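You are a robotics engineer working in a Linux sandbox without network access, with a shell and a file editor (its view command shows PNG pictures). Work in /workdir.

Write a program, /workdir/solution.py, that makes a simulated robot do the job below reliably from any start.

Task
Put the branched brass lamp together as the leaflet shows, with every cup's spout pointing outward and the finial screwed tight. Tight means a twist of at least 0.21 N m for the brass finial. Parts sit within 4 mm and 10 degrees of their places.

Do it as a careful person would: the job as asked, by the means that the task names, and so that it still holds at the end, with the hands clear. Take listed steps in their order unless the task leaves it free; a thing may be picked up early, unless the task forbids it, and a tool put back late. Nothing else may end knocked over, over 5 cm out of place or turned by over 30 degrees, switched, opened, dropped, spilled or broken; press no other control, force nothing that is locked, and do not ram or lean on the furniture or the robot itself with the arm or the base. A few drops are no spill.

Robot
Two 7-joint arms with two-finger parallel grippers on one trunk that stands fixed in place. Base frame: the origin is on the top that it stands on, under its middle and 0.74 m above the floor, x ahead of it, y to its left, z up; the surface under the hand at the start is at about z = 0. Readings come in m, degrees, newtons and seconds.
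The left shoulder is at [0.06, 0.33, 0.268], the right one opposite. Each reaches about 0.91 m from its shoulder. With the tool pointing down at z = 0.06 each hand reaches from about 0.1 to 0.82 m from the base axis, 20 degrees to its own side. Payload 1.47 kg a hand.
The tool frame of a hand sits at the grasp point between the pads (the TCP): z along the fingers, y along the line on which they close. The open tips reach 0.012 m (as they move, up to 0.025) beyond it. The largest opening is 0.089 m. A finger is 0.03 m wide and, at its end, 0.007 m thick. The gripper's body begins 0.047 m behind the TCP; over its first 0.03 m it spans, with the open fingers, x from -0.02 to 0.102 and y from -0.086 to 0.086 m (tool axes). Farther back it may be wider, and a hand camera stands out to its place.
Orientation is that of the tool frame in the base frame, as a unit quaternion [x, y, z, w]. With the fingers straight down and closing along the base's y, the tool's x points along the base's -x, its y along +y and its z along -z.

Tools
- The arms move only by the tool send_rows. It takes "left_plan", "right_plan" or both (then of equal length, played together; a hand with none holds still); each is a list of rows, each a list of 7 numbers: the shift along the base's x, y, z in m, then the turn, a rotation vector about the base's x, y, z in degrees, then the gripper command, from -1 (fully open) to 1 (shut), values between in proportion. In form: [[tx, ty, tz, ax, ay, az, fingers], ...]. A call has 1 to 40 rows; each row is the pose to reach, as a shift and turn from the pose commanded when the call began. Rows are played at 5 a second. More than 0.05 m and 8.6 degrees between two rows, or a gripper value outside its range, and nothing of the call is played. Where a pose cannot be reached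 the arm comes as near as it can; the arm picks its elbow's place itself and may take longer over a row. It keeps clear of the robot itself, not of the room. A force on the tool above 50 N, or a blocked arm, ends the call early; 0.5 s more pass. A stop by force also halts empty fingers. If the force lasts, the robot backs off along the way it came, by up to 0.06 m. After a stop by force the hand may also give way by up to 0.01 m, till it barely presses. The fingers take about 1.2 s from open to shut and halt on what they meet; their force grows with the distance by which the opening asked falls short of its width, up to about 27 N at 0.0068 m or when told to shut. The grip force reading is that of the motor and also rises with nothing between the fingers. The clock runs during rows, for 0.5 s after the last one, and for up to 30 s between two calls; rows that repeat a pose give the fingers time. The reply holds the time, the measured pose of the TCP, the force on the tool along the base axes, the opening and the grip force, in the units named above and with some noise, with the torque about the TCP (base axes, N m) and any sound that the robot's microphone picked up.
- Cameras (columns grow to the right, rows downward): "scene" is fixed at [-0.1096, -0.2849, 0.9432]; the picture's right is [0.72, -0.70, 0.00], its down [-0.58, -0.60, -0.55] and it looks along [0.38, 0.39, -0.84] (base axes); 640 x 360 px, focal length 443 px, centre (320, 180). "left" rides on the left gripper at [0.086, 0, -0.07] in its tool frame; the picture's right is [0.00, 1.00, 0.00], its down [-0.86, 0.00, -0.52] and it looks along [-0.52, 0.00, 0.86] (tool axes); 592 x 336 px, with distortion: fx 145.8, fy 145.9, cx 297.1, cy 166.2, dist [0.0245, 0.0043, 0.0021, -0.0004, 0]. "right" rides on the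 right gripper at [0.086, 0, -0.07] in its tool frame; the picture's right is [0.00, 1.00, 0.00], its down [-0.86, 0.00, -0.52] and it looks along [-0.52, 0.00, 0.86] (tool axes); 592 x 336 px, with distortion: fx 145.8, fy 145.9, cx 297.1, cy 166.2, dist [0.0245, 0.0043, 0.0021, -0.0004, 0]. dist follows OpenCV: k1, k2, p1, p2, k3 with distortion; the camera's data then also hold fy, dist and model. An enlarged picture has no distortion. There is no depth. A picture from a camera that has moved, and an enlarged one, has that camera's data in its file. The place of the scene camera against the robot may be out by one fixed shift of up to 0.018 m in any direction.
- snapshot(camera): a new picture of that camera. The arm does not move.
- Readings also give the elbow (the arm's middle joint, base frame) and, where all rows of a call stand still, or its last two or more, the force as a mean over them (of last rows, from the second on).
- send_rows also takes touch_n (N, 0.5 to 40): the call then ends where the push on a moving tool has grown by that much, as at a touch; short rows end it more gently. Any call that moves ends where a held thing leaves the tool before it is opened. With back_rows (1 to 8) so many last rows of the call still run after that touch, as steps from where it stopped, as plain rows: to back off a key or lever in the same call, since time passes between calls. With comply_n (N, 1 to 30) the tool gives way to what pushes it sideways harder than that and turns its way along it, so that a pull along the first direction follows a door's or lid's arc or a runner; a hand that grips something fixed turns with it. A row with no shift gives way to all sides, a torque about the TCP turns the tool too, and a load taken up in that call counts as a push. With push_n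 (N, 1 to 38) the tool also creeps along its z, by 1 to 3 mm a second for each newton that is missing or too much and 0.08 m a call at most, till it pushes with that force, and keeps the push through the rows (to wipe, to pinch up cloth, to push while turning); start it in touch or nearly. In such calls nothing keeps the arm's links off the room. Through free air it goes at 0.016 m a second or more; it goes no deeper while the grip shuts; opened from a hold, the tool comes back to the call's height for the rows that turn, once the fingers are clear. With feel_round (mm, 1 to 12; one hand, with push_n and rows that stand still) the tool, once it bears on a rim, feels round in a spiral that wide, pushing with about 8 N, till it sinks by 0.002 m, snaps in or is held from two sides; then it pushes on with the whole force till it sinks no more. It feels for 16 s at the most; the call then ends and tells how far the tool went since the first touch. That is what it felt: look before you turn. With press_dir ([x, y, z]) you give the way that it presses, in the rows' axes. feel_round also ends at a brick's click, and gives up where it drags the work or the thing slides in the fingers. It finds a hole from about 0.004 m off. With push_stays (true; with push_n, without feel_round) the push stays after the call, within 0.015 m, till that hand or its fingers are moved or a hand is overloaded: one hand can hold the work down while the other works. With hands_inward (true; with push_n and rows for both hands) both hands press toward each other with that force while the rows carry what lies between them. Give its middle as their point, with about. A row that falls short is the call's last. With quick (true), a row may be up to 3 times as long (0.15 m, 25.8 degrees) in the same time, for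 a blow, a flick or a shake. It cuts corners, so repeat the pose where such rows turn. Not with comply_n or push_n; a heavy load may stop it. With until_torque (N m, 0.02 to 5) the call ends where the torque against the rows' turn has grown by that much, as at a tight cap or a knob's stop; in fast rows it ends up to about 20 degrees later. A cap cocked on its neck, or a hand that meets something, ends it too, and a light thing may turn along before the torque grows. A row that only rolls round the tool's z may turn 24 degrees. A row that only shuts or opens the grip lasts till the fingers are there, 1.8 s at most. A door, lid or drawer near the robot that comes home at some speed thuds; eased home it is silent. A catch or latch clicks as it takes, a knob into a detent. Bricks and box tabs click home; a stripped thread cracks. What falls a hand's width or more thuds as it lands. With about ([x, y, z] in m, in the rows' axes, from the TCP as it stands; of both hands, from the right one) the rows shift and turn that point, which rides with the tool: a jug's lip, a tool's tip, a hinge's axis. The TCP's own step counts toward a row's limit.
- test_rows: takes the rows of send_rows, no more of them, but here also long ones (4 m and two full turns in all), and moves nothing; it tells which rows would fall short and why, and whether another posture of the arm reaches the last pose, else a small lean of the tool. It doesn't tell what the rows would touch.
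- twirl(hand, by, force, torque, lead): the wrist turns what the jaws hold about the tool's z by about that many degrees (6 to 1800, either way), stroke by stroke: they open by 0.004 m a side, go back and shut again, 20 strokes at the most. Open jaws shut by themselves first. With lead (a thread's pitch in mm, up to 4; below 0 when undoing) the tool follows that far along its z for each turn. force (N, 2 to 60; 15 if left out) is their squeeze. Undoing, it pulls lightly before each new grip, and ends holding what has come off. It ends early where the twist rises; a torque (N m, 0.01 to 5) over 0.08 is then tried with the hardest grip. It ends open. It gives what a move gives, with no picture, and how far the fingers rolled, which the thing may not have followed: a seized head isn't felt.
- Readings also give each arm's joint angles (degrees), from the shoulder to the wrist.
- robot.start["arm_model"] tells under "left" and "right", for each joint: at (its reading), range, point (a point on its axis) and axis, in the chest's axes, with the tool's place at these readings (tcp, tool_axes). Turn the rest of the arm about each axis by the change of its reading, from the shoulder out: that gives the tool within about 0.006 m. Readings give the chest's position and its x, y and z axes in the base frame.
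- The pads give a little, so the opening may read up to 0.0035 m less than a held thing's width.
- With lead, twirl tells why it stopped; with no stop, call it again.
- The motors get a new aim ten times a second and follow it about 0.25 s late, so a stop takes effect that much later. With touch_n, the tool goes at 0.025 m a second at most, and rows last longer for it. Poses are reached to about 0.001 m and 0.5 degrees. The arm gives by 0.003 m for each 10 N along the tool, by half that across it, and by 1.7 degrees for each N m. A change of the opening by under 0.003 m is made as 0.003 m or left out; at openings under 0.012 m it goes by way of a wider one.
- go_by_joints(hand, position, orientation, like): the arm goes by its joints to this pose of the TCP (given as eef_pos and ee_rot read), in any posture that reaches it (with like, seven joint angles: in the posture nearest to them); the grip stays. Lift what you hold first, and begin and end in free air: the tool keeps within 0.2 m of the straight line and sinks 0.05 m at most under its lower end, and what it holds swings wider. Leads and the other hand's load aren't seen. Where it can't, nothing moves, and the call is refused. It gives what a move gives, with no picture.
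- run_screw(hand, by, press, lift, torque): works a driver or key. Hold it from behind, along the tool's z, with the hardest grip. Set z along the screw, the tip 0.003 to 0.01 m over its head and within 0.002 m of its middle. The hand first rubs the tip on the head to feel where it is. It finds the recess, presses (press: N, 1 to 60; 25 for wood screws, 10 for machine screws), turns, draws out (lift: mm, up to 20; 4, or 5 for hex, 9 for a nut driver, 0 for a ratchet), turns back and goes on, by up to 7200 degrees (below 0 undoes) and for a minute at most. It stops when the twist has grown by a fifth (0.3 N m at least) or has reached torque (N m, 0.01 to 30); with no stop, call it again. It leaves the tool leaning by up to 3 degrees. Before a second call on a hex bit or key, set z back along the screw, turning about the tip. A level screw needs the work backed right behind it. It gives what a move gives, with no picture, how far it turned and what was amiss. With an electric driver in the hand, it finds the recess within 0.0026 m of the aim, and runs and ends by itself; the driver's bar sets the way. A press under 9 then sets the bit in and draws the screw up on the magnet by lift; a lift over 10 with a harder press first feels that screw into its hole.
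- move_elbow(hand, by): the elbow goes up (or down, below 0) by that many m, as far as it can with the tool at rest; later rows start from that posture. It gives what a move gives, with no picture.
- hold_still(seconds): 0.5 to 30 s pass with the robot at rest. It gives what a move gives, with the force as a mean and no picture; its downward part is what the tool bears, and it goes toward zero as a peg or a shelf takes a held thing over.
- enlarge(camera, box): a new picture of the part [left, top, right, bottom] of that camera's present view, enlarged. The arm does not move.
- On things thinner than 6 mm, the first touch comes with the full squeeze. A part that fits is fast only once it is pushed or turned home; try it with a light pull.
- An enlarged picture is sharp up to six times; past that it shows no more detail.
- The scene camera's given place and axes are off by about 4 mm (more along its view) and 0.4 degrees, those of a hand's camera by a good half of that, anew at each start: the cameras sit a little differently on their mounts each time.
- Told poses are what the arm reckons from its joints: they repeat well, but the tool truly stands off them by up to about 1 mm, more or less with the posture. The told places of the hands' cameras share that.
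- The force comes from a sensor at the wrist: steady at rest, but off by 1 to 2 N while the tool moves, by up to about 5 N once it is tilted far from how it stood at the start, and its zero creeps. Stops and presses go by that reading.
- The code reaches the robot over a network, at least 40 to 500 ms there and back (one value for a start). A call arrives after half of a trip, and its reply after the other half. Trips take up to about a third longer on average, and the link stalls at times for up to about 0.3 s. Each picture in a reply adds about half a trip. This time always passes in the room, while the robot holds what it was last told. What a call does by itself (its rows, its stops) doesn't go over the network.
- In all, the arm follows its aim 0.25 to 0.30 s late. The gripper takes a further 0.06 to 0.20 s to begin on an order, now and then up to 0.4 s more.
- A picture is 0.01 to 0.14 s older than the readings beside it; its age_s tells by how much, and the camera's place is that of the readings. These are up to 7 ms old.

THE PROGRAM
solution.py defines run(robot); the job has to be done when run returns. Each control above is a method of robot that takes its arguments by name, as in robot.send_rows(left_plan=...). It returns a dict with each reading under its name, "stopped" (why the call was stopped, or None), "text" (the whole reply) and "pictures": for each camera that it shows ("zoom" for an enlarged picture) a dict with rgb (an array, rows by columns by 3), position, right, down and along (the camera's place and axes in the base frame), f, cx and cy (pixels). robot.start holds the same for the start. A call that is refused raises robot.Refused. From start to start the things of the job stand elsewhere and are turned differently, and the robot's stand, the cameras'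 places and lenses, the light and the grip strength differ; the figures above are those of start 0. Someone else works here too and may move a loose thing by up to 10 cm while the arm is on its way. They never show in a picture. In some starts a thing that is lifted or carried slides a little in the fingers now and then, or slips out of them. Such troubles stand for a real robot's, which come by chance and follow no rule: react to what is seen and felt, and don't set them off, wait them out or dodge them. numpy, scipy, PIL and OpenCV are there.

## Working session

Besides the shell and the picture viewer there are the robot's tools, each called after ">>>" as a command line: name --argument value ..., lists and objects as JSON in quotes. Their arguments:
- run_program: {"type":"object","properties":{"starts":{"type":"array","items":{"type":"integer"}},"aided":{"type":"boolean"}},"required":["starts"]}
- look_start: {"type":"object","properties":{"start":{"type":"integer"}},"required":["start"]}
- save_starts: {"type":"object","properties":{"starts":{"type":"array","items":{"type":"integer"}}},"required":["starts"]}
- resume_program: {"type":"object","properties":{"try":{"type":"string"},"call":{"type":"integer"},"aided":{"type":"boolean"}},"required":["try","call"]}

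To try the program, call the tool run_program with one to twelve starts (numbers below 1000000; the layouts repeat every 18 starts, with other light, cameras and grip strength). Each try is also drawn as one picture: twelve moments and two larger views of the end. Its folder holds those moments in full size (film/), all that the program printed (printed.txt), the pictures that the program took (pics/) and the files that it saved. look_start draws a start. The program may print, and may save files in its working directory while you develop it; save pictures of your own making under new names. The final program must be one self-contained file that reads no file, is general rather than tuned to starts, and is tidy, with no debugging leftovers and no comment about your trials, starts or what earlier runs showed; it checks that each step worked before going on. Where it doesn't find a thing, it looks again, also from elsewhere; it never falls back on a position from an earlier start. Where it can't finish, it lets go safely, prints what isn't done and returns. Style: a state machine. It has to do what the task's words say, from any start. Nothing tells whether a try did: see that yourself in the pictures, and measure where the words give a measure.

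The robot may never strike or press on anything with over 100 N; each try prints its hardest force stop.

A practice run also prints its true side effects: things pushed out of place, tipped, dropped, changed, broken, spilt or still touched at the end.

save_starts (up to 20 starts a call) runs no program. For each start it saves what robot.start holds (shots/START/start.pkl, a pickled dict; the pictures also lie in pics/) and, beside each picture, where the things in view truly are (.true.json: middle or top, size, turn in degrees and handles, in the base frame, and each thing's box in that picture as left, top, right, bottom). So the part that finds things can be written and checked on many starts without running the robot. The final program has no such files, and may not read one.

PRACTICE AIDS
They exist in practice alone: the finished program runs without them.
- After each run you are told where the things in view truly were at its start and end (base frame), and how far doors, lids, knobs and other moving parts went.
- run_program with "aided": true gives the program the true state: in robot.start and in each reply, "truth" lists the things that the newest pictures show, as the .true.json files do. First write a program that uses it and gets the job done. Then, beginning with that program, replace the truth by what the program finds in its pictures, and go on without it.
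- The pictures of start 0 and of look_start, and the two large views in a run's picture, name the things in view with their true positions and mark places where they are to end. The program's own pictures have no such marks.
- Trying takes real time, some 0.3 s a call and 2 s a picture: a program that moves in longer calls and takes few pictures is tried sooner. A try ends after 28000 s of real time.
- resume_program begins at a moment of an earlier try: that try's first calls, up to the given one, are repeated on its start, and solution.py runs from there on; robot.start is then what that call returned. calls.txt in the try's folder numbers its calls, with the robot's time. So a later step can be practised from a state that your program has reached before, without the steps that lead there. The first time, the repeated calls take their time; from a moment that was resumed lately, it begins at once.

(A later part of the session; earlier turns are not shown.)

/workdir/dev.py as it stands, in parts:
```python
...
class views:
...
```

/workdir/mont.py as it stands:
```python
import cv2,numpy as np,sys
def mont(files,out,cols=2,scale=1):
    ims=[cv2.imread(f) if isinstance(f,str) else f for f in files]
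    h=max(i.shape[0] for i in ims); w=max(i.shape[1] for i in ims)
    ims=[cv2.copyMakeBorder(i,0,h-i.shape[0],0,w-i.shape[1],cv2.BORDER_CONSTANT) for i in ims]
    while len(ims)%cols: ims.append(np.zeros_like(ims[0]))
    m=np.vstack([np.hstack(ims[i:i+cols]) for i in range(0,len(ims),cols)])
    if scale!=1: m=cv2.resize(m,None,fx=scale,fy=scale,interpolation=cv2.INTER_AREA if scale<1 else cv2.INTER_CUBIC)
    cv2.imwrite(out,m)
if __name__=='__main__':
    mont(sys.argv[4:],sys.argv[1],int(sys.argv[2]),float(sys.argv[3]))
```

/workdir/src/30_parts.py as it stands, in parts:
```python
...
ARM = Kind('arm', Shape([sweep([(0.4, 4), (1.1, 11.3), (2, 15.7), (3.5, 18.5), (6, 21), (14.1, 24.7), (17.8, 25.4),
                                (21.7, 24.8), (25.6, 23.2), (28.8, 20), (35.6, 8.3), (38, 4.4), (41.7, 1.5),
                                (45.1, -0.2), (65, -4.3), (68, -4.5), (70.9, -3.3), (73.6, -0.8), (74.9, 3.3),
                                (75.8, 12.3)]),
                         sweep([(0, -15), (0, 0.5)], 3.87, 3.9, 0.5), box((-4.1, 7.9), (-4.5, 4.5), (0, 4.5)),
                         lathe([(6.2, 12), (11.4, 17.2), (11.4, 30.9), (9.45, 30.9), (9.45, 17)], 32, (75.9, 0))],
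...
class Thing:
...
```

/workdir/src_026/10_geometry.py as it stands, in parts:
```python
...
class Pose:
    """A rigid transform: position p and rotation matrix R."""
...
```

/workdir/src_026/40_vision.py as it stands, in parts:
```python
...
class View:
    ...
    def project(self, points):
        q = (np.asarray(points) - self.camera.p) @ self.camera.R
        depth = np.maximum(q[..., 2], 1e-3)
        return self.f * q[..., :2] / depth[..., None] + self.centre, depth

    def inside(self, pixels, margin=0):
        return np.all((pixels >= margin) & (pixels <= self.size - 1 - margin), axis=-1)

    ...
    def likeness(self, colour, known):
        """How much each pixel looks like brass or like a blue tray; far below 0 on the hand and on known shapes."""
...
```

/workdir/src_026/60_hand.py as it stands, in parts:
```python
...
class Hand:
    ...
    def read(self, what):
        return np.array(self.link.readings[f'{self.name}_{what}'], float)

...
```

View /workdir/runs/027_start78/film.png

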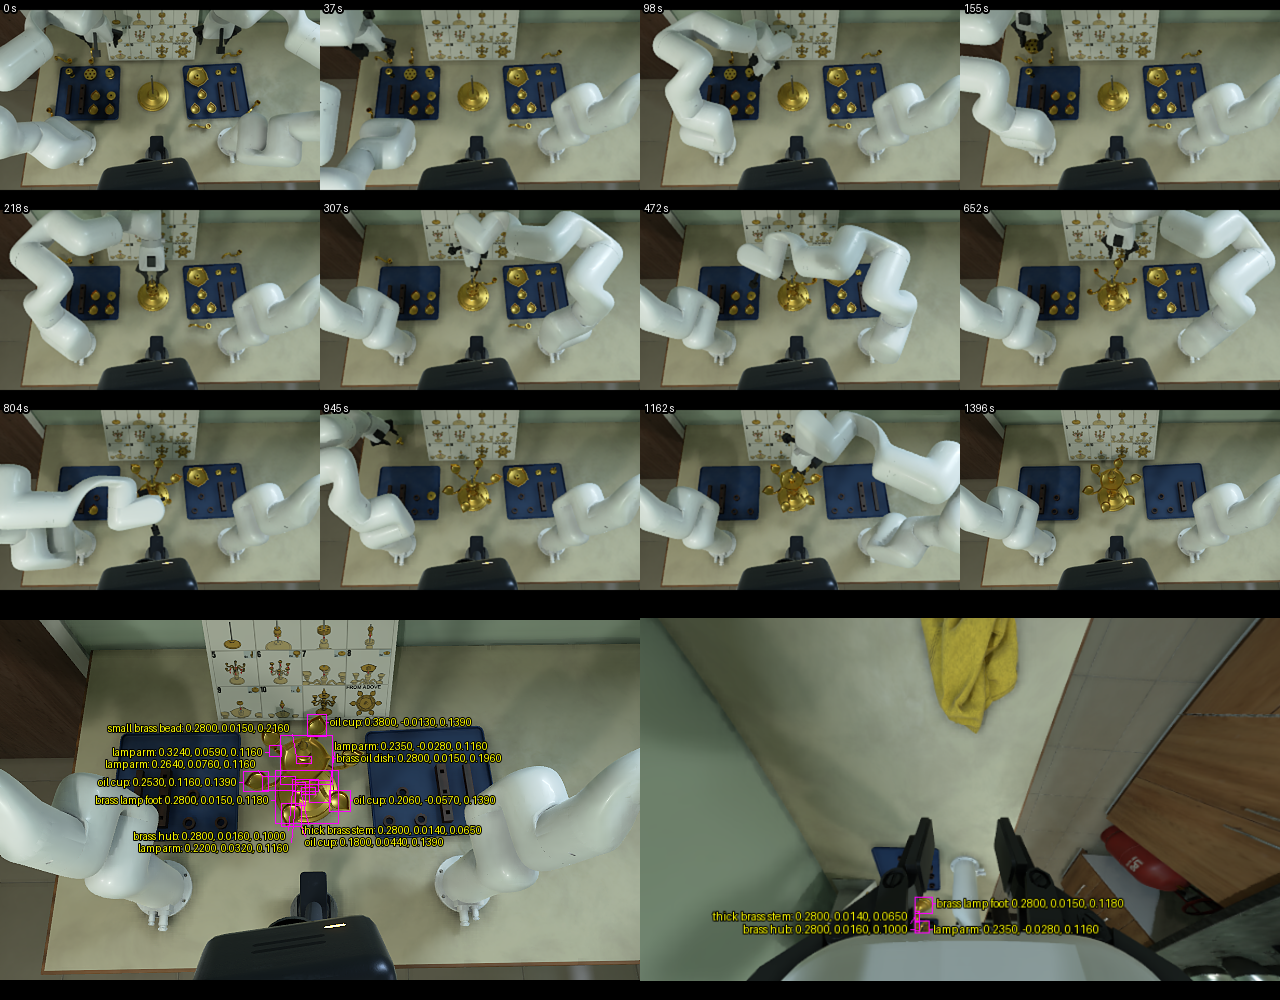

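```bash
cd /workdir; cat src/75*.py src/45*.py
```

```text
class Arms:
    """Both hands. One works at a time, while the other waits at its side."""

    def __init__(self, link):
        self.hands = [Hand(link, name) for name in ('left', 'right')]
        self.table = Table([hand.chain.point[0] for hand in self.hands])
        self.rest = {hand: stances(hand, [Pose([0.12, 0.86 * hand.side, 0.38], facing(85 * hand.side))])[0]
                     for hand in self.hands}

    def other(self, hand):
        return self.hands[hand is self.hands[0]]

    def space(self, hand, without=None):
        other = self.other(hand)
        shoulder, balls = other.chain.point[0], other.balls(self.rest[other].joints)[0]
        things = [thing for thing in self.table.things if thing is not without]
        return Space(hand, things + [Thing(SHOULDER, Pose(level(shoulder)))], self.table.floor,
                     np.vstack([np.linspace(shoulder, balls[0], 5), balls]))

    def route(self, hand, goal, joints, rise):
        """A pose above the hand, postures and a pose above the goal: no higher than is needed for plenty of room."""
        start, space = hand.pose, self.space(hand)
        heights = max(start.p[2], goal.p[2]) + 0.03 * np.arange(-12, 12)
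        most, best = 0.002, (start, [], goal)
        for z, (top, first), (over, last) in zip(heights, space.ladder(start, hand.joints, heights * rise),
                                                 space.ladder(goal, joints, heights)):
            drawn_in = np.r_[(first[0] + last[0]) / 2, -25, 0, 110, 0, 95, (first[6] + last[6]) / 2]
            for postures in ([last], [drawn_in, last]):
                if heights[12] <= z <= 0.5 and most <= 0.024:
                    room = space.passage([first, *postures])
                    if room > most + 0.001:
                        most, best = room, (top, postures, over)
        return best

    def sidestep(self, hand):
        """Move a little way toward where the hand has the most room."""
        space, start = self.space(hand), hand.joints
        poses = [hand.pose.shifted(0.05 * towards(way) + 0.02 * UP) for way in range(0, 360, 30)]
        ends, reached = hand.chain.solve(poses, [start] * len(poses))
        rooms = reached * [space.passage([0.7 * start + 0.3 * end, end]) for end in ends]
        if rooms.max() > 0:
            hand.glide(poses[rooms.argmax()])

    def travel(self, hand, goal, like=None):
        """Up, across by the joints and down to a pose."""
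        joints, reached = hand.chain.solve([goal], None if like is None else [like])
        if not reached[0]:
            raise Trouble(f'the {hand.name} hand cannot reach its goal')
        rise = True
        for _ in range(4):
            top, postures, over = self.route(hand, goal, joints[0], rise)
            if not postures:
                self.sidestep(hand)
            elif top.p[2] < hand.pose.p[2] + 0.003 or hand.approach(top):
                break
            else:
                rise = False
        else:
            raise Trouble(f'there is no free way for the {hand.name} hand')
        for posture in postures:
            hand.swing_to(posture)
        if over.p[2] > goal.p[2] + 0.003:
            hand.glide(goal)

    def park(self, hand):
        if np.abs(hand.joints - self.rest[hand].joints).max() > 10:
            self.travel(hand, self.rest[hand].pose)

    def send(self, hand, goal, like=None):
        self.park(self.other(hand))
        self.travel(hand, goal, like)

    def photograph(self, hand, round_number):
        """A zone: views of a hand's half of the table, from other places and farther out in each round."""
        dx, dy, z, wide = [(0, 0, 0.38, 0.72), (0.06, -0.15, 0.38, 0.8), (0.03, 0.1, 0.42, 0.85)][round_number % 3]
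        box = [(0.02, 0.68), sorted((-0.12 * hand.side, wide * hand.side)), (0, 0.07)]
        views = []
        for x, y in [(0.414, 0.5), (0.214, 0.5), (0.214, 0.14), (0.414, 0.14)]:
            self.send(hand, Pose([x + dx, (y + dy) * hand.side, z], facing(0)))
            views.append(hand.look(corners(*box), 3.3))
        return views, *np.transpose(box)


# ---------------------------------------------------------------- finding things

CELL = 0.0025


def spins(kind):
    """The turns about its z at which a part is looked for."""
    return np.arange(0, 360 / kind.symmetry, 30 if kind is CUP else 18) if kind.symmetry else [0]


def resting(kind, fallen):
    """The rotations in which a part is looked for: as it is laid out, or as it may lie after a fall."""
    if kind is ARM:
        rolls = (-135, 135, 180) if fallen else (0, -25, 25, -65, 65, -92, 92)
        return [turn(UP, yaw) @ turn(EX, roll) @ turn(EY, 5 * (abs(roll) < 45))
                for yaw in range(0, 360, 10) for roll in rolls]
    if not fallen or kind is FOOT:
        return [turn(UP, spin) for spin in spins(kind)]
    upside_down = [turn(UP, spin) @ turn(EX, 180) for spin in spins(kind) if kind not in (RING, BEAD, FINIAL)]
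    leans = {CUP: (25, 60, 90, 145), FINIAL: (75, 100), DISH: (18,), HUB: (20, 90, 160),
             RING: (25, 55, 90), BEAD: (25, 55, 90)}.get(kind, (65, 90, 115))
    return upside_down + [turn(UP, yaw) @ turn(EY, lean) @ turn(UP, spin) for lean in leans for yaw in range(0, 360, 20)
                          for spin in (spins(kind)[1::2] if kind in (CUP, DISH) else [0])]


def pattern(kind, R):
    """Points just under the top of a part that rests so, and points just beside it, which tell it from others."""
    rng = np.random.default_rng(0)
    points = kind.cloud[kind.cloud[:, 2] < 0.07] @ R.T
    plan = np.zeros((200, 200), np.uint8)
    plan[tuple(np.round(points[:, :2] / MM).astype(int).T + 100)] = 1
    plan = cv2.morphologyEx(plan, cv2.MORPH_CLOSE, np.ones((7, 7), np.uint8))
    within, apart = (cv2.distanceTransform(side, cv2.DIST_L2, 3) for side in (plan, 1 - plan))
    tree, lowest = cKDTree(points[:, :2]), points[:, 2].min()
    heights = lowest + 0.88 * (points[:, 2] - lowest)
    probes = []
    for zone in (within > 2, (apart > 3.5) & (apart < 6)):
        places = (rng.permutation(np.argwhere(zone))[:44] - 100) * MM
        probes.append(np.c_[places, heights[tree.query(places, 5)[1]].max(1)])
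    return R, *probes, lowest


@lru_cache(maxsize=None)
def patterns(kind, fallen):
    return [pattern(kind, R) for R in resting(kind, fallen)]


class Hull:
    """The space over the table in cells, each rated by how much of a colour all views show there."""

    def __init__(self, views, colour, low, high, known=()):
        self.low = np.array(low, float)
        size = ((np.array(high) - low) / CELL).astype(int) + 1
        least, total, seen = np.ones(size, np.float32), np.zeros(size, np.float32), np.zeros(size, np.float32)
        for view in views:
            shade = view.likeness(colour, [thing.body for thing in known])
            layers = np.dstack([view.flattened(shade, self.low + k * CELL * UP, CELL, size[:2])
                                for k in range(size[2])])
            shown = layers >= 0
            least = np.where(shown, np.minimum(least, layers), least)
            total += layers * shown
            seen += shown
        self.rating = (0.7 * least + 0.3 * total / np.maximum(seen, 1)) * (seen >= 2)

    def at(self, points):
        cells = np.round((points - self.low) / CELL).astype(int)
        return self.rating[tuple(np.moveaxis(np.clip(cells, 0, np.array(self.rating.shape) - 1), -1, 0))]

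    def clear(self, thing):
        """Forget the cells over and under a thing."""
        points = thing.points
        cells = np.round((points[points[:, 2] < 0.08] - self.low)[:, :2] / CELL).astype(int)
        cells = cells[np.all((cells >= 0) & (cells < self.rating.shape[:2]), axis=1)]
        plan = np.zeros(self.rating.shape[:2], np.uint8)
        plan[tuple(cells.T)] = 1
        self.rating[cv2.dilate(plan, np.ones((3, 3), np.uint8)) > 0] = 0

    def guesses(self, kind, fallen):
        """Rated poses at which a part would fill the cells."""
        filled = self.low + CELL * np.argwhere(self.rating > 0.45)
        for R, inner, outer, lowest in patterns(kind, fallen):
            places = filled - inner[0]
            lift = places[:, 2] + lowest
            places = places[(lift > -0.002) & (lift < (0.028 if fallen or kind is ARM else 0.006))]
            for few in (inner[1:4], inner[4:12]):
                places = places[self.at(places[:, None] + few).mean(1) > 0.5]
            scores = self.at(places[:, None] + inner).mean(1) - 0.7 * self.at(places[:, None] + outer).mean(1)
            while len(scores) and scores.max() > 0.5:
                best = places[scores.argmax()]
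                yield scores.max(), Thing(kind, Pose(best, R))
                scores = np.where(np.linalg.norm(level(places - best), axis=1) < 0.02, 0, scores)


def showing(views, thing, most=3):
    """The views that show a thing best."""
    good = [view for view in views if view.inside(view.project(thing.middle)[0], 25)]
    return sorted(good, key=lambda view: np.linalg.norm(view.camera.p - thing.middle))[:most]


def confirm(views, hull, thing, known, fallen):
    """Fit a guessed part to the views; returns how well it then matches them, from 0 to 1."""
    kind = thing.kind
    doubt = spread(0.002, [0.5, 0.5, 8 * bool(kind.symmetry)])
    if fallen or kind is ARM:
        doubt = spread([0.002, 0.002, 0.004], [8, 8, 5])
    others = [other.body for other in known] + [(HOLDER.shape, thing.pose)] * (kind is CUP and not fallen)
    result = fit(showing(views, thing), kind.shape, thing.pose, doubt, others, tries=16, slack=0.001)
    thing.pose = result.pose
    _, inner, outer, lowest = pattern(kind, thing.pose.R)
    if thing.pose.p[2] + lowest < -0.005:
        return 0.0
    filled, spilt = hull.at(thing.pose.p + inner).mean(), hull.at(thing.pose.p + outer).mean()
    return float(result.found * min(1, filled + 0.25) - 0.2 * spilt)


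def pick_out(views, hull, wanted, known, fallen, least):
    """The wanted parts in a hull that match the views at least so well."""
    found = []
    guesses = sorted((g for kind in dict.fromkeys(wanted) for g in hull.guesses(kind, fallen)), key=lambda g: -g[0])
    while guesses:
        top, first = guesses[0]
        near = [g for g in guesses if np.linalg.norm(level(g[1].middle - first.middle)) < 0.012]
        guesses = [g for g in guesses if g not in near]
        trials = []
        for score, thing in near:
            tried = sum(other.kind is thing.kind for _, other in trials)
            if score > top - 0.25 and tried < {CUP: 9, ARM: 6}.get(thing.kind, 4):
                trials.append((confirm(views, hull, thing, known + found, fallen), thing))
        merit, thing = max(trials, key=lambda trial: trial[0])
        TRACE('find', top, [(round(m, 2), t.kind.name) for m, t in trials], thing)
        if merit > least:
            found.append(thing)
            hull.clear(thing)
            guesses = [g for g in guesses if g[1].kind in lacking(wanted, found)
                       and hull.at(g[1].points[::7]).mean() > 0.3]
    return found


def lacking(kinds, things):
    """What is left of a list of kinds when each thing takes its own away."""
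    left = list(kinds)
    for thing in things:
        if thing.kind in left:
            left.remove(thing.kind)
    return left


def find_parts(zones, wanted, known):
    """Brass parts of the wanted kinds besides the known things; a zone is views and the box that they show."""
    found = []
    for kinds, fallen, least in [(set(wanted) - {ARM}, False, 0.8), ({ARM}, False, 0.8), (wanted, True, 0.85),
                                 (wanted, False, 0.68), (wanted, True, 0.72)]:
        for views, low, high in zones:
            left = [kind for kind in lacking(wanted, found) if kind in kinds]
            if left:
                hull = Hull(views, 'brass', low, high, known + found)
                found += pick_out(views, hull, left, known + found, fallen, least)
    return found


def find_trays(views, low, high):
    hull = Hull(views, 'blue', [*low[:2], 0.008], [*high[:2], 0.009])
    blue = cv2.morphologyEx((hull.rating[..., 0] > 0.5).astype(np.uint8), cv2.MORPH_OPEN, np.ones((2, 2), np.uint8))
    trays = []
    for contour in cv2.findContours(blue, cv2.RETR_EXTERNAL, cv2.CHAIN_APPROX_SIMPLE)[0]:
        centre, size, degrees = cv2.minAreaRect(np.ascontiguousarray(contour[..., ::-1]))
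        if min(size) * CELL > 0.2:
            guess = Pose(level(hull.low) + CELL * np.r_[centre, 0], turn(UP, (degrees + 45) % 90 - 45))
            fits = [fit(showing(views, Thing(kind, guess)), kind.shape, guess, spread([0.003, 0.003, 0], [0, 0, 1]),
                        slack=0.0008) for kind in TRAYS]
            best = int(np.argmax([result.found for result in fits]))
            trays.append(Thing(TRAYS[best], fits[best].pose))
    return trays


def find_leaflet(views):
    """The leaflet's stand, by the contrast along the lower edge and the sides of its white face."""
    slope = unit([149, 0, 258])
    edge = [(y * EY, slope) for y in np.linspace(-0.2, 0.2, 12)]
    edge += [(side * 0.21 * EY + d * slope, -side * EY) for side in (-1, 1) for d in np.linspace(0.01, 0.13, 7)]
    probes = np.array([[p + 0.004 * inward, p - 0.004 * inward] for p, inward in edge]) + 0.003 * UP
    places = np.stack(np.meshgrid(np.arange(0.36, 0.66, 0.004), np.arange(-0.2, 0.25, 0.005), 0), -1).reshape(-1, 3)
    trials = []
    for yaw in range(-14, 15, 2):
        points = places[:, None, None] + probes @ turn(UP, yaw).T
        score = np.zeros(len(places))
        for view in views:
            pixels = view.project(points)[0]
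            tone = cv2.remap(view.tone[..., 2].copy(), pixels.reshape(len(places), -1, 2).astype(np.float32), None,
                             cv2.INTER_LINEAR).reshape(len(places), -1, 2)
            score += (np.clip(tone[..., 0] - tone[..., 1], -0.2, 0.2) * view.inside(pixels, 20).all(2)).sum(1)
        trials.append((score.max(), Pose(places[score.argmax()], turn(UP, yaw))))
    return Thing(LEAFLET, max(trials, key=lambda trial: trial[0])[1])
```

```bash
cd /workdir; grep -E '^ *[0-9]+\.[0-9] #' runs/027_start78/log.txt | grep -E 'find|STATE (survey|pick)|PRINT' | cut -c1-200 | head -70; echo; grep -E '^ *[0-9]+\.[0-9] #' runs/027_start68/log.txt | grep -E 'bead' | cut -c1-160 | head -20;  grep -E '^ *[0-9]+\.[0-9] #' runs/027_start73/log.txt | grep -E ' ring' | cut -c1-160 | head -50; sed -n 60,120p dev.py
```

```text
  22.2 #13 STATE survey left None 0 cpu 0.3 
  62.0 #98    find 1.00 (0.97, 'hub') [389.1 313.   13. ] tilt 0 yaw 30
  62.0 #98    find 1.00 (0.94, 'cup') [277.6 278.2  19.4] tilt 0 yaw -0
  62.0 #98    find 1.00 (0.89, 'cup') [211.2 283.2  19.6] tilt 0 yaw -0
  62.0 #98    find 0.97 (0.9, 'ring') [280.7 210.3   9.6] tilt 0 yaw -0
  62.0 #98    find 0.95 (0.94, 'cup') [211.  210.5  19.3] tilt 0 yaw -0
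  62.0 #98    find 0.94 (0.89, 'thick stem') [386.1 217.6  27.2] tilt 1 yaw 0
  62.0 #98    find 0.84 (0.89, 'slim stem') [389.1 403.   33.4] tilt 0 yaw 0
  62.0 #98    find 0.84 (0.66, 'bead') [454.2 415.6  14.9] tilt 0 yaw 0
  62.0 #98    find 0.79 (0.71, 'bead') [447.8 311.5  15.6] tilt 0 yaw 0
  62.0 #98    find 0.99 (0.98, 'dish') [ 374.5 -192.5   17.8] tilt 0 yaw 38
  62.0 #98    find 0.96 (0.93, 'cup') [ 276.8 -208.6   20.6] tilt 0 yaw 3
  62.0 #98    find 0.95 (0.86, 'finial') [ 394.9 -368.9   32.5] tilt 0 yaw 0
  62.0 #98    find 0.95 (0.82, 'bead') [ 391.5 -299.    11.3] tilt 0 yaw -0
  62.0 #98    find 0.92 (0.94, 'cup') [ 208.8 -173.6   20.2] tilt 0 yaw 3
  62.0 #98    find 0.91 (0.92, 'cup') [ 211.6 -246.2   20.1] tilt 0 yaw 3
  62.0 #98    find 0.91 (0.92, 'arm') [466.2 448.7  17.9] tilt 7 yaw -107
  62.0 #98    find 0.89 (0.91, 'arm') [174.6 474.   18.5] tilt 7 yaw 11
  62.0 #98    find 0.88 (0.96, 'arm') [486.3 311.8  17. ] tilt 7 yaw -180
  62.0 #98    find 0.99 (0.93, 'arm') [ 484.  -371.9   17.2] tilt 7 yaw -79
  62.0 #98    find 0.82 (0.89, 'arm') [ 128.  -188.8   17. ] tilt 8 yaw -95
  62.0 #98 STATE pick left thick stem 1 cpu 3.4 price 2.3 lean 40 az -75 q [ 37.  21.  -2. 128. -26.  66. -22.] at [386.1 217.6  29.2] tilt 1 hold 0
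 129.2 #131 STATE pick left hub 2 cpu 7.4 price 5.3 lean 40 az -15 q [  7.  26.  -1. 120.  -6.  74.  -5.] at [389.9 314.3  14.2] tilt 0 hold 0
 178.7 #161 STATE pick left slim stem 3 cpu 2.9 price 1.5 lean 40 az 0 q [ -8.  25.  -0. 115.  -5.  79.  -5.] at [389.6 402.1  34.1] tilt 0 hold 0
 223.0 #189 STATE pick left arm 4 cpu 2.3 price 1.0 lean 10 az -89 q [  8.   4.  -2. 149. -26.  24. -60.] at [486.1 310.5  17.9] tilt 6 hold 0
 260.8 #220 STATE pick right arm 5 cpu 1.8 price 0.2 lean 10 az 12 q [-12.  19.   0. 123.   4.  49. -26.] at [ 484.  -371.9   19.7] tilt 7 hold 0
 311.9 #259 STATE pick left arm 6 cpu 1.6 price 0.4 lean 21 az -13 q [ -3.  19.  -2. 125. -16.  55.  -8.] at [466.2 447.4  18.8] tilt 7 hold 0
 356.6 #297 STATE pick left arm 7 cpu 1.6 price 1.5 lean 20 az 103 q [-53. -12.  -1. 163.  13.  48.  38.] at [174.6 474.   19.6] tilt 7 hold 0
 396.9 #333 STATE pick right arm 8 cpu 4.7 price 5.1 lean 36 az 31 q [ 37. -12.  -1. 167.  13.  61.  -2.] at [ 128.  -188.8   19.9] tilt 8 hold 0
 441.5 #368 STATE pick right arm 8 cpu 0.1 price 0.5 lean 20 az -28 q [-41.  10.   0. 137.   4.  54. -15.] at [ 333.9 -507.8   18.9] tilt 7 hold 0
 473.5 #400 PRINT choose: no arm is in sight
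 473.5 #400 STATE survey right arm 9 cpu 0.0 
 513.3 #484 PRINT choose: no arm is in sight
 513.3 #484 STATE survey right arm 9 cpu 0.0 
 566.5 #568    find 0.77 (0.86, 'arm') [ 206.7 -433.5   21.5] tilt 18 yaw -46
 566.5 #568 STATE pick right arm 9 cpu 0.3 price 1.3 lean 9 az -140 q [-45. -11.  -1. 163.  13.  47.  82.] at [ 205.2 -433.2   24.2] tilt 19 hold 0
 618.1 #604 STATE pick right cup 10 cpu 1.1 price 1.4 lean 20 az 2 q [ 38. -14.  -1. 165.  15.  47.  23.] at [ 208.8 -173.1   20.3] tilt 0 hold 0
 652.0 #632 STATE pick right cup 11 cpu 1.3 price 0.8 lean 10 az -30 q [ 69.  30.   3. 109.  13.  40.  92.] at [211.7 210.3  20.3] tilt 0 hold 0
 687.4 #660 STATE pick right cup 12 cpu 0.3 price 1.0 lean 20 az 17 q [ 27.  -5.  -0. 156.   5.  49.   7.] at [ 276.4 -208.9   19.9] tilt 0 hold 0
 721.4 #688 STATE pick left cup 13 cpu 0.3 price 1.2 lean 20 az -15 q [ 14.  -9.   0. 160.  -0.  50.  -0.] at [277.8 278.8  20.6] tilt 0 hold 0
 766.9 #721 STATE pick left cup 14 cpu 1.3 price 1.1 lean 20 az 34 q [ 64.  35.   6. 103.  25.  41.  84.] at [ 210.6 -247.2   19.2] tilt 0 hold 0
 792.4 #733 PRINT carry: go_by_joints was refused: it found no way there; nothing moved
 816.0 #759 STATE pick left cup 15 cpu 1.2 price 3.3 lean 20 az -15 q [ 17. -21.  -0. 171.   1.  50.   2.] at [210.9 282.6  19.4] tilt 0 hold 0
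 832.6 #770 PRINT carry: the cup slipped
 838.9 #773 STATE survey left cup 15 cpu 0.0 
 873.7 #856    find 0.94 (0.93, 'cup') [221.8 305.4  21.3] tilt 88 yaw -32
 873.7 #856 STATE pick left cup 15 cpu 14.4 price 6.2 lean 27 az 62 q [ -5. -19.  -2. 170.  17.  55.  40.] at [221.7 305.3  22.1] tilt 87 hold 1
 936.4 #885 STATE pick left cup 15 cpu 1.2 price 3.5 lean 6 az 41 q [-19.  23.   7. 124.  38.  33.  -2.] at [573.3 373.2  10.9] tilt 59 hold 0
 971.1 #913 STATE pick left cup 15 cpu 0.9 price 0.9 lean 20 az -104 q [ -2.  25.  -7. 121. -32.  30. -86.] at [573.4 455.3  13.5] tilt 0 hold 0
1008.8 #943 STATE pick left ring 16 cpu 4.8 price 2.8 lean 30 az 30 q [ 13.   1.   0. 154.  26.  51.  22.] at [280.7 210.4  11.1] tilt 0 hold 0
1053.5 #975 STATE pick left dish 17 cpu 3.4 price 0.7 lean 0 az -97 q [ 59.  40.   0.  92.   0.  48. -37.] at [ 374.6 -192.    17.3] tilt 0 hold 0
1092.3 #1009 STATE pick right bead 18 cpu 1.5 price 1.5 lean 0 az -44 q [  5.  -1.   0. 157.   0.  24.  50.] at [ 391.5 -298.6   12. ] tilt 0 hold 0
1136.7 #1041 STATE pick right finial 19 cpu 0.5 price 1.2 lean -0 az -29 q [ -7.  -1.  -0. 156.  -0.  24.  23.] at [ 394.7 -368.5   34.6] tilt 0 hold 0
1349.8 #1077 STATE survey right finial 20 cpu 0.0 
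1395.6 #1163 PRINT The lamp is put together and its finial is tight.

  61.4 #97    find 0.95 (0.81, 'bead') [ 378.9 -290.8   11.2] tilt 0 yaw -0
 831.9 #686 STATE pick right bead 18 cpu 1.6 price 1.7 lean 0 az 45 q [  7.  -2.  -0. 159.  -0.  23. -38.] at [ 378.9 -290.8   12. ] tilt 0 hold 0
 850.5 #695    fit bead [119] found 0.91 n 90 [ 379.7 -290.9   11.5] moved [ 0.9 -0.1 -0.5] [ 0.  -0.  -0.2]
 855.9 #698 PRINT pick: the fingers missed the bead
 855.9 #698 STATE recover right bead 18 cpu 0.3 
 862.5 #701 STATE survey right bead 18 cpu 0.0 
 900.6 #784    fit bead [122, 123, 121] found 0.01 n 175 [ 380.  -293.8   11.9] moved [ 0.3 -2.8 -0.1] [-0.  -0.  -0.1]
 900.6 #784    fit bead [122, 123, 121] found 0.01 n 176 [ 379.9 -293.9   11.3] moved [ 0.2 -3.  -0.7] [-1.7 -1.6  0.1]
 900.6 #784    fit bead [122, 126, 127] found 0.43 n 224 [269.7  -3.5 214.3] moved [ 0.5  0.5 -1.7] [-0.5  0.   1.2]
 900.6 #784    find 0.99 (0.89, 'bead') [ 318.9 -255.9   10.9] tilt 0 yaw -0
 900.6 #784 STATE choose right bead 18 cpu 6.6 
 900.6 #784 STATE pick left bead 18 cpu 2.0 price 0.6 lean -0 az -90 q [ 66.  46.  -0.  82.   0.  51. -24.] at [ 318.9 -255.9   12. ] tilt 0 hold 0
 914.5 #789    fit bead [128] found 0.92 n 104 [ 320.3 -256.5   10.9] moved [ 1.5 -0.6 -1.1] [-0.1 -0.   0. ]
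 922.0 #794    regard bead 129 found 0.98 n 165 grip [-0.9 -0.1 21.6] moved [-1.4 -0.1  2.1] [ 0.1 -0.5  0.3] w 28.1
 922.0 #794 STATE carry left bead 18 cpu 0.2 
 929.0 #797 STATE thread left bead 18 cpu 0.1 price 0.1 lean -0 az -45 q [ 58. -15.   0. 131.  -0.  64.  14.]
 930.2 #800    regard bead 130 found 1.00 n 141 grip [-0.6 -0.1 23.8] moved [ 0.3 -0.   2.2] [ 0.1  1.5 -0.2] w 27.5
 932.7 #803    regard bead 131 found 0.99 n 141 grip [-0.9 -0.1 24. ] moved [-0.3  0.   0.3] [ 0.1 -0.1 -0. ] w 27.5
 938.1 #808    regard bead 132 found 1.00 n 143 grip [-0.9 -0.1 23.9] moved [ 0.1  0.  -0.1] [ 0.  -0.4  0.1] w 27.5
 945.5 #813 STATE let_go left bead 18 cpu 0.3 
 599.1 #436    fit ring [71] found 0.96 n 145 [329.4 112.6  11.8] moved [-0.7  1.6  0.7] [-0.2  0.   0.3]
 722.6 #522    fit ring [89] found 0.97 n 142 [330.5 111.3  11.2] moved [ 1.1 -1.3 -0.6] [ 0.1  0.1 -0.9]
 886.6 #673    fit ring [108, 109, 104] found 0.97 n 229 [329.6 110.9  11.2] moved [-0.9 -0.4 -0. ] [ 0.   0.1 -0.2]
 989.2 #742 STATE pick right ring 16 cpu 6.7 price 1.9 lean 20 az 74 q [ 61.  38.  -1.  95.  -4.  67. -11.] at [329.6 110.9  11.2] tilt 1 hold 0
1002.8 #747    fit ring [121] found 0.94 n 141 [329.9 111.5  11.4] moved [0.3 0.6 0.2] [-0.1  0.1 -0.3]
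1011.2 #751 PRINT pick: the ring slipped
1011.2 #751 STATE recover right ring 16 cpu 0.2 
1018.3 #754 STATE survey right ring 16 cpu 0.0 
1075.7 #838    fit ring [124, 128, 125] found 0.49 n 357 [295.  -70.4 176.2] moved [ 0.7  0.  -0.8] [ 0.6 -0.2  1. ]
1075.7 #838 STATE choose right ring 16 cpu 6.6 
1075.7 #838 STATE pick right ring 16 cpu 6.3 price 2.0 lean 20 az 105 q [ 66.  34.  -3. 101. -13.  60. -33.] at [329.6 110.6  11. ] tilt 0 hold 0
1107.1 #848    fit ring [130] found 0.95 n 142 [331.7 110.5  11.5] moved [ 2.2 -0.1  0.5] [-0.2 -0.  -0.4]
1113.4 #851 PRINT pick: the fingers missed the ring
1113.4 #851 STATE recover right ring 16 cpu 0.3 
1120.5 #854 STATE survey right ring 16 cpu 0.0 
1179.2 #935    fit ring [137, 133, 136] found 0.21 n 251 [331.3  98.6  11.7] moved [ -0.4 -11.8   0.2] [ 0.   0.  -0.2]
1179.2 #935    fit ring [137, 133, 136] found 0.23 n 257 [331.7  98.3  12.7] moved [ -0.  -12.2   1.2] [ 5.2  2.8 -0.1]
1179.2 #935    fit ring [137, 133, 138] found 0.55 n 317 [296.7 -70.  176.7] moved [ 2.   0.5 -0.3] [-0.2  0.  -4.7]
1179.2 #935 STATE choose right ring 16 cpu 6.4 
1179.2 #935 STATE pick left ring 16 cpu 10.2 price 1.9 lean 20 az -30 q [ 31.  19.   0. 126.   0.  55.   1.] at [396.4 122.7  11.1] tilt 0 hold 0
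1202.8 #939    fit ring [139] found 0.93 n 137 [399.1 121.6  10.9] moved [ 2.7 -1.1 -0.2] [0.1 0.1 0.5]
1211.6 #944    regard ring 140 found 0.97 n 180 grip [10.6  0.2 21.9] moved [-0.9  0.2  0.7] [0.1 1.4 0. ] w 41.3
1211.6 #944 STATE carry left ring 16 cpu 0.3 
1216.7 #946 STATE thread left ring 16 cpu 0.2 price 0.2 lean 21 az -0 q [ 51.  10.   1. 109.  17.  76.  45.]
1218.0 #949    regard ring 141 found 0.96 n 181 grip [10.   0.3 22.7] moved [-0.6  0.   0.9] [ 0.1 -0.6  0. ] w 41.3
1220.6 #952    regard ring 142 found 0.94 n 181 grip [ 9.9  0.2 22.8] moved [-0.1 -0.   0.1] [ 0.1 -0.   0.2] w 41.3
1232.5 #958 STATE let_go left ring 16 cpu 0.3 
1236.0 #961    fit ring [143] found 0.97 n 183 [295.7 -70.9 175.9] moved [-0.1  0.1 -1.1] [ 0.3 -0.2 -0.3]
1236.0 #961 STATE choose left ring 17 cpu 0.1 
1642.5 #1163    fit ring [167, 171, 168] found 0.00 n 0 [294.2 -70.3 175.9] moved [0. 0. 0.] [0. 0. 0.]
            x+=np.linalg.solve(.25/wd**2*(J.T*W.sum(1))@J+np.eye(len(x)),.25/wd**2*(W*miss).sum(1)@J-(x+x0))
        for i,(views,_,D,key) in enumerate(obs):
            if D is not None:
                s=D@x[len(v)+6*i:len(v)+6*i+6]; poses[i]=poses[i].turned(Rotation.from_rotvec(s[3:]).as_matrix(),poses[i](make(v,key).middle)).shifted(s[:3])
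        v=v+x[:len(v)]*prior
    print('rms',np.sqrt((W*miss**2).sum()/W.sum()),'inl',(W.sum(1)>.3).mean())
    return v,poses
def calib(ls):
    o=[]
    for l in ls:
        v=View(l['pic'],MOUNT); f=fit([v],fingers(l['r'][l['hand']+'_width']),Pose(),spread([.003,.003,.005],[.1,.1,.2],MOUNT.R),tries=100)
        C=MOUNT.inv()*f.pose.inv()*MOUNT; print('calib',l['hand'],l['tag'],C.p*1e3,Rotation.from_matrix(C.R).as_rotvec(degrees=True),round(f.found,2),f.count); o.append(C)
    return o
class views:
    def __init__(self,run,start=None):
        self.d=glob.glob(f'/workdir/runs/{run}*' if start is None else f'/workdir/runs/{run}_start{start}')[0]
        self.L=pickle.load(open(self.d+'/views.pkl','rb'))
    def __len__(self): return len(self.L)
    def __getitem__(self,n):
        if isinstance(n,slice): return [self[k] for k in range(len(self.L))[n]]
        l=self.L[n]; n%=len(self.L)
        tool=Pose(*l['tool']); v=View(cv2.imread(self.d+'/v%03d.png'%n)[:,:,::-1].copy(),l['f'],l['centre'],tool,Pose(*l['mount']),l['width'])
        v.load=[(KINDS[l['held'][0]].shape,tool*Pose(*l['held'][1]))] if l.get('held') else []; v.info=l; v.number=n; return v
def truths(s):
    import json
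    d={}
    for f in glob.glob(f'/workdir/shots/{s%18}/pics/*.true.json'):
        for t in json.load(open(f))['things']: d[(t['name'],tuple(t['centre']))]=t
    return list(d.values())
def calibrated(run,s,rot=False):
    V=views(run,s); F=np.array([t for t in truths(s) if 'foot' in t['name']][0]['centre'])*[1,1,0]
    for k in (0,8):
        v=V[k]; w=v.info['width']; keep=v.fingers; v.fingers=[]
        f=fit([v],fingers(w),v.tool,spread([.003,.003,.005],[.1,.1,.3],v.camera.R),tries=100); v.fingers=keep
        mount=f.pose.inv()*v.camera; A=[];b=[]
        for u in V[k+5:k+8]:
            u.camera=u.tool*mount
            g=fit([u],FOOT.shape,Pose(F),spread(.004,[.5,.5,0]))
            A.append(np.c_[np.eye(3),np.cross(g.pose.p-u.tool.p,u.tool.R.T).T]); b.append(g.pose.p)
        A=np.vstack(A+[np.c_[np.zeros((3,3)),np.eye(3)*.1]]); b=np.concatenate(b+[np.zeros(3)])
        x=np.linalg.lstsq(A,b,rcond=None)[0]
        if rot: mount=mount.turned(Rotation.from_rotvec(x[3:]).as_matrix(),np.zeros(3))
        for u in V[k:k+8]: u.camera=u.tool*mount
    return V,F
def rundir(run,s): return glob.glob(f'/workdir/runs/{run}*_start{s}')[0]
class FakeRobot:
    Refused=KeyError
    def __init__(self,start): self.start=start
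def offline(run,s,k=-1):
    d=rundir(run,s); job=Job(FakeRobot(pickle.load(open(d+'/start.pkl','rb'))))
    st=pickle.load(open(d+'/states.pkl','rb')); state=load_state(job,st[k][1]); return job,state
def mm(v): return np.round(np.asarray(v)*1e3,1)
def put(hand,joints):
    p,R=hand.chain.forward(joints)[:2]; r=hand.link.readings; hand.bias=np.zeros(3)
    r[hand.name+'_joint angles']=list(joints); r[hand.name+'_eef_pos']=p[0]; r[hand.name+'_ee_rot']=Rotation.from_matrix(R[0]).as_quat()
```

```bash
cd /workdir; cat > t29.py <<'EOF'
exec(open('dev.py').read())
V=views('027',78)
T=Thing(ARM,Pose()); p=np.array([.207,-.434,.022])
ims=[]
for n in list(range(2,10))+list(range(64,80)):
    v=V[n]; c=v.project(p)[0]
    if not v.inside(c,10): continue
    c=c.astype(int)
    im=cv2.copyMakeBorder(np.clip(v.rgb[:,:,::-1]*1.4,0,255).astype(np.uint8),200,200,200,200,0)[c[1]+110:c[1]+290,c[0]+110:c[0]+290].copy()
    L=v.likeness('brass',[]); L=np.where(L<0,0.3,L); L=cv2.copyMakeBorder((L*255).astype(np.uint8),200,200,200,200,0)[c[1]+110:c[1]+290,c[0]+110:c[0]+290]
    cv2.putText(im,'%d %s'%(n,v.info['hand']),(3,14),0,.5,(255,255,255),1)
    ims.append(np.vstack([im,np.dstack([L]*3)]))
while len(ims)%7: ims.append(ims[0]*0)
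cv2.imwrite('m0.png',np.vstack([np.hstack(ims[i:i+7]) for i in range(0,len(ims),7)]))
EOF
python3 t29.py
```

```text
(no output)
```

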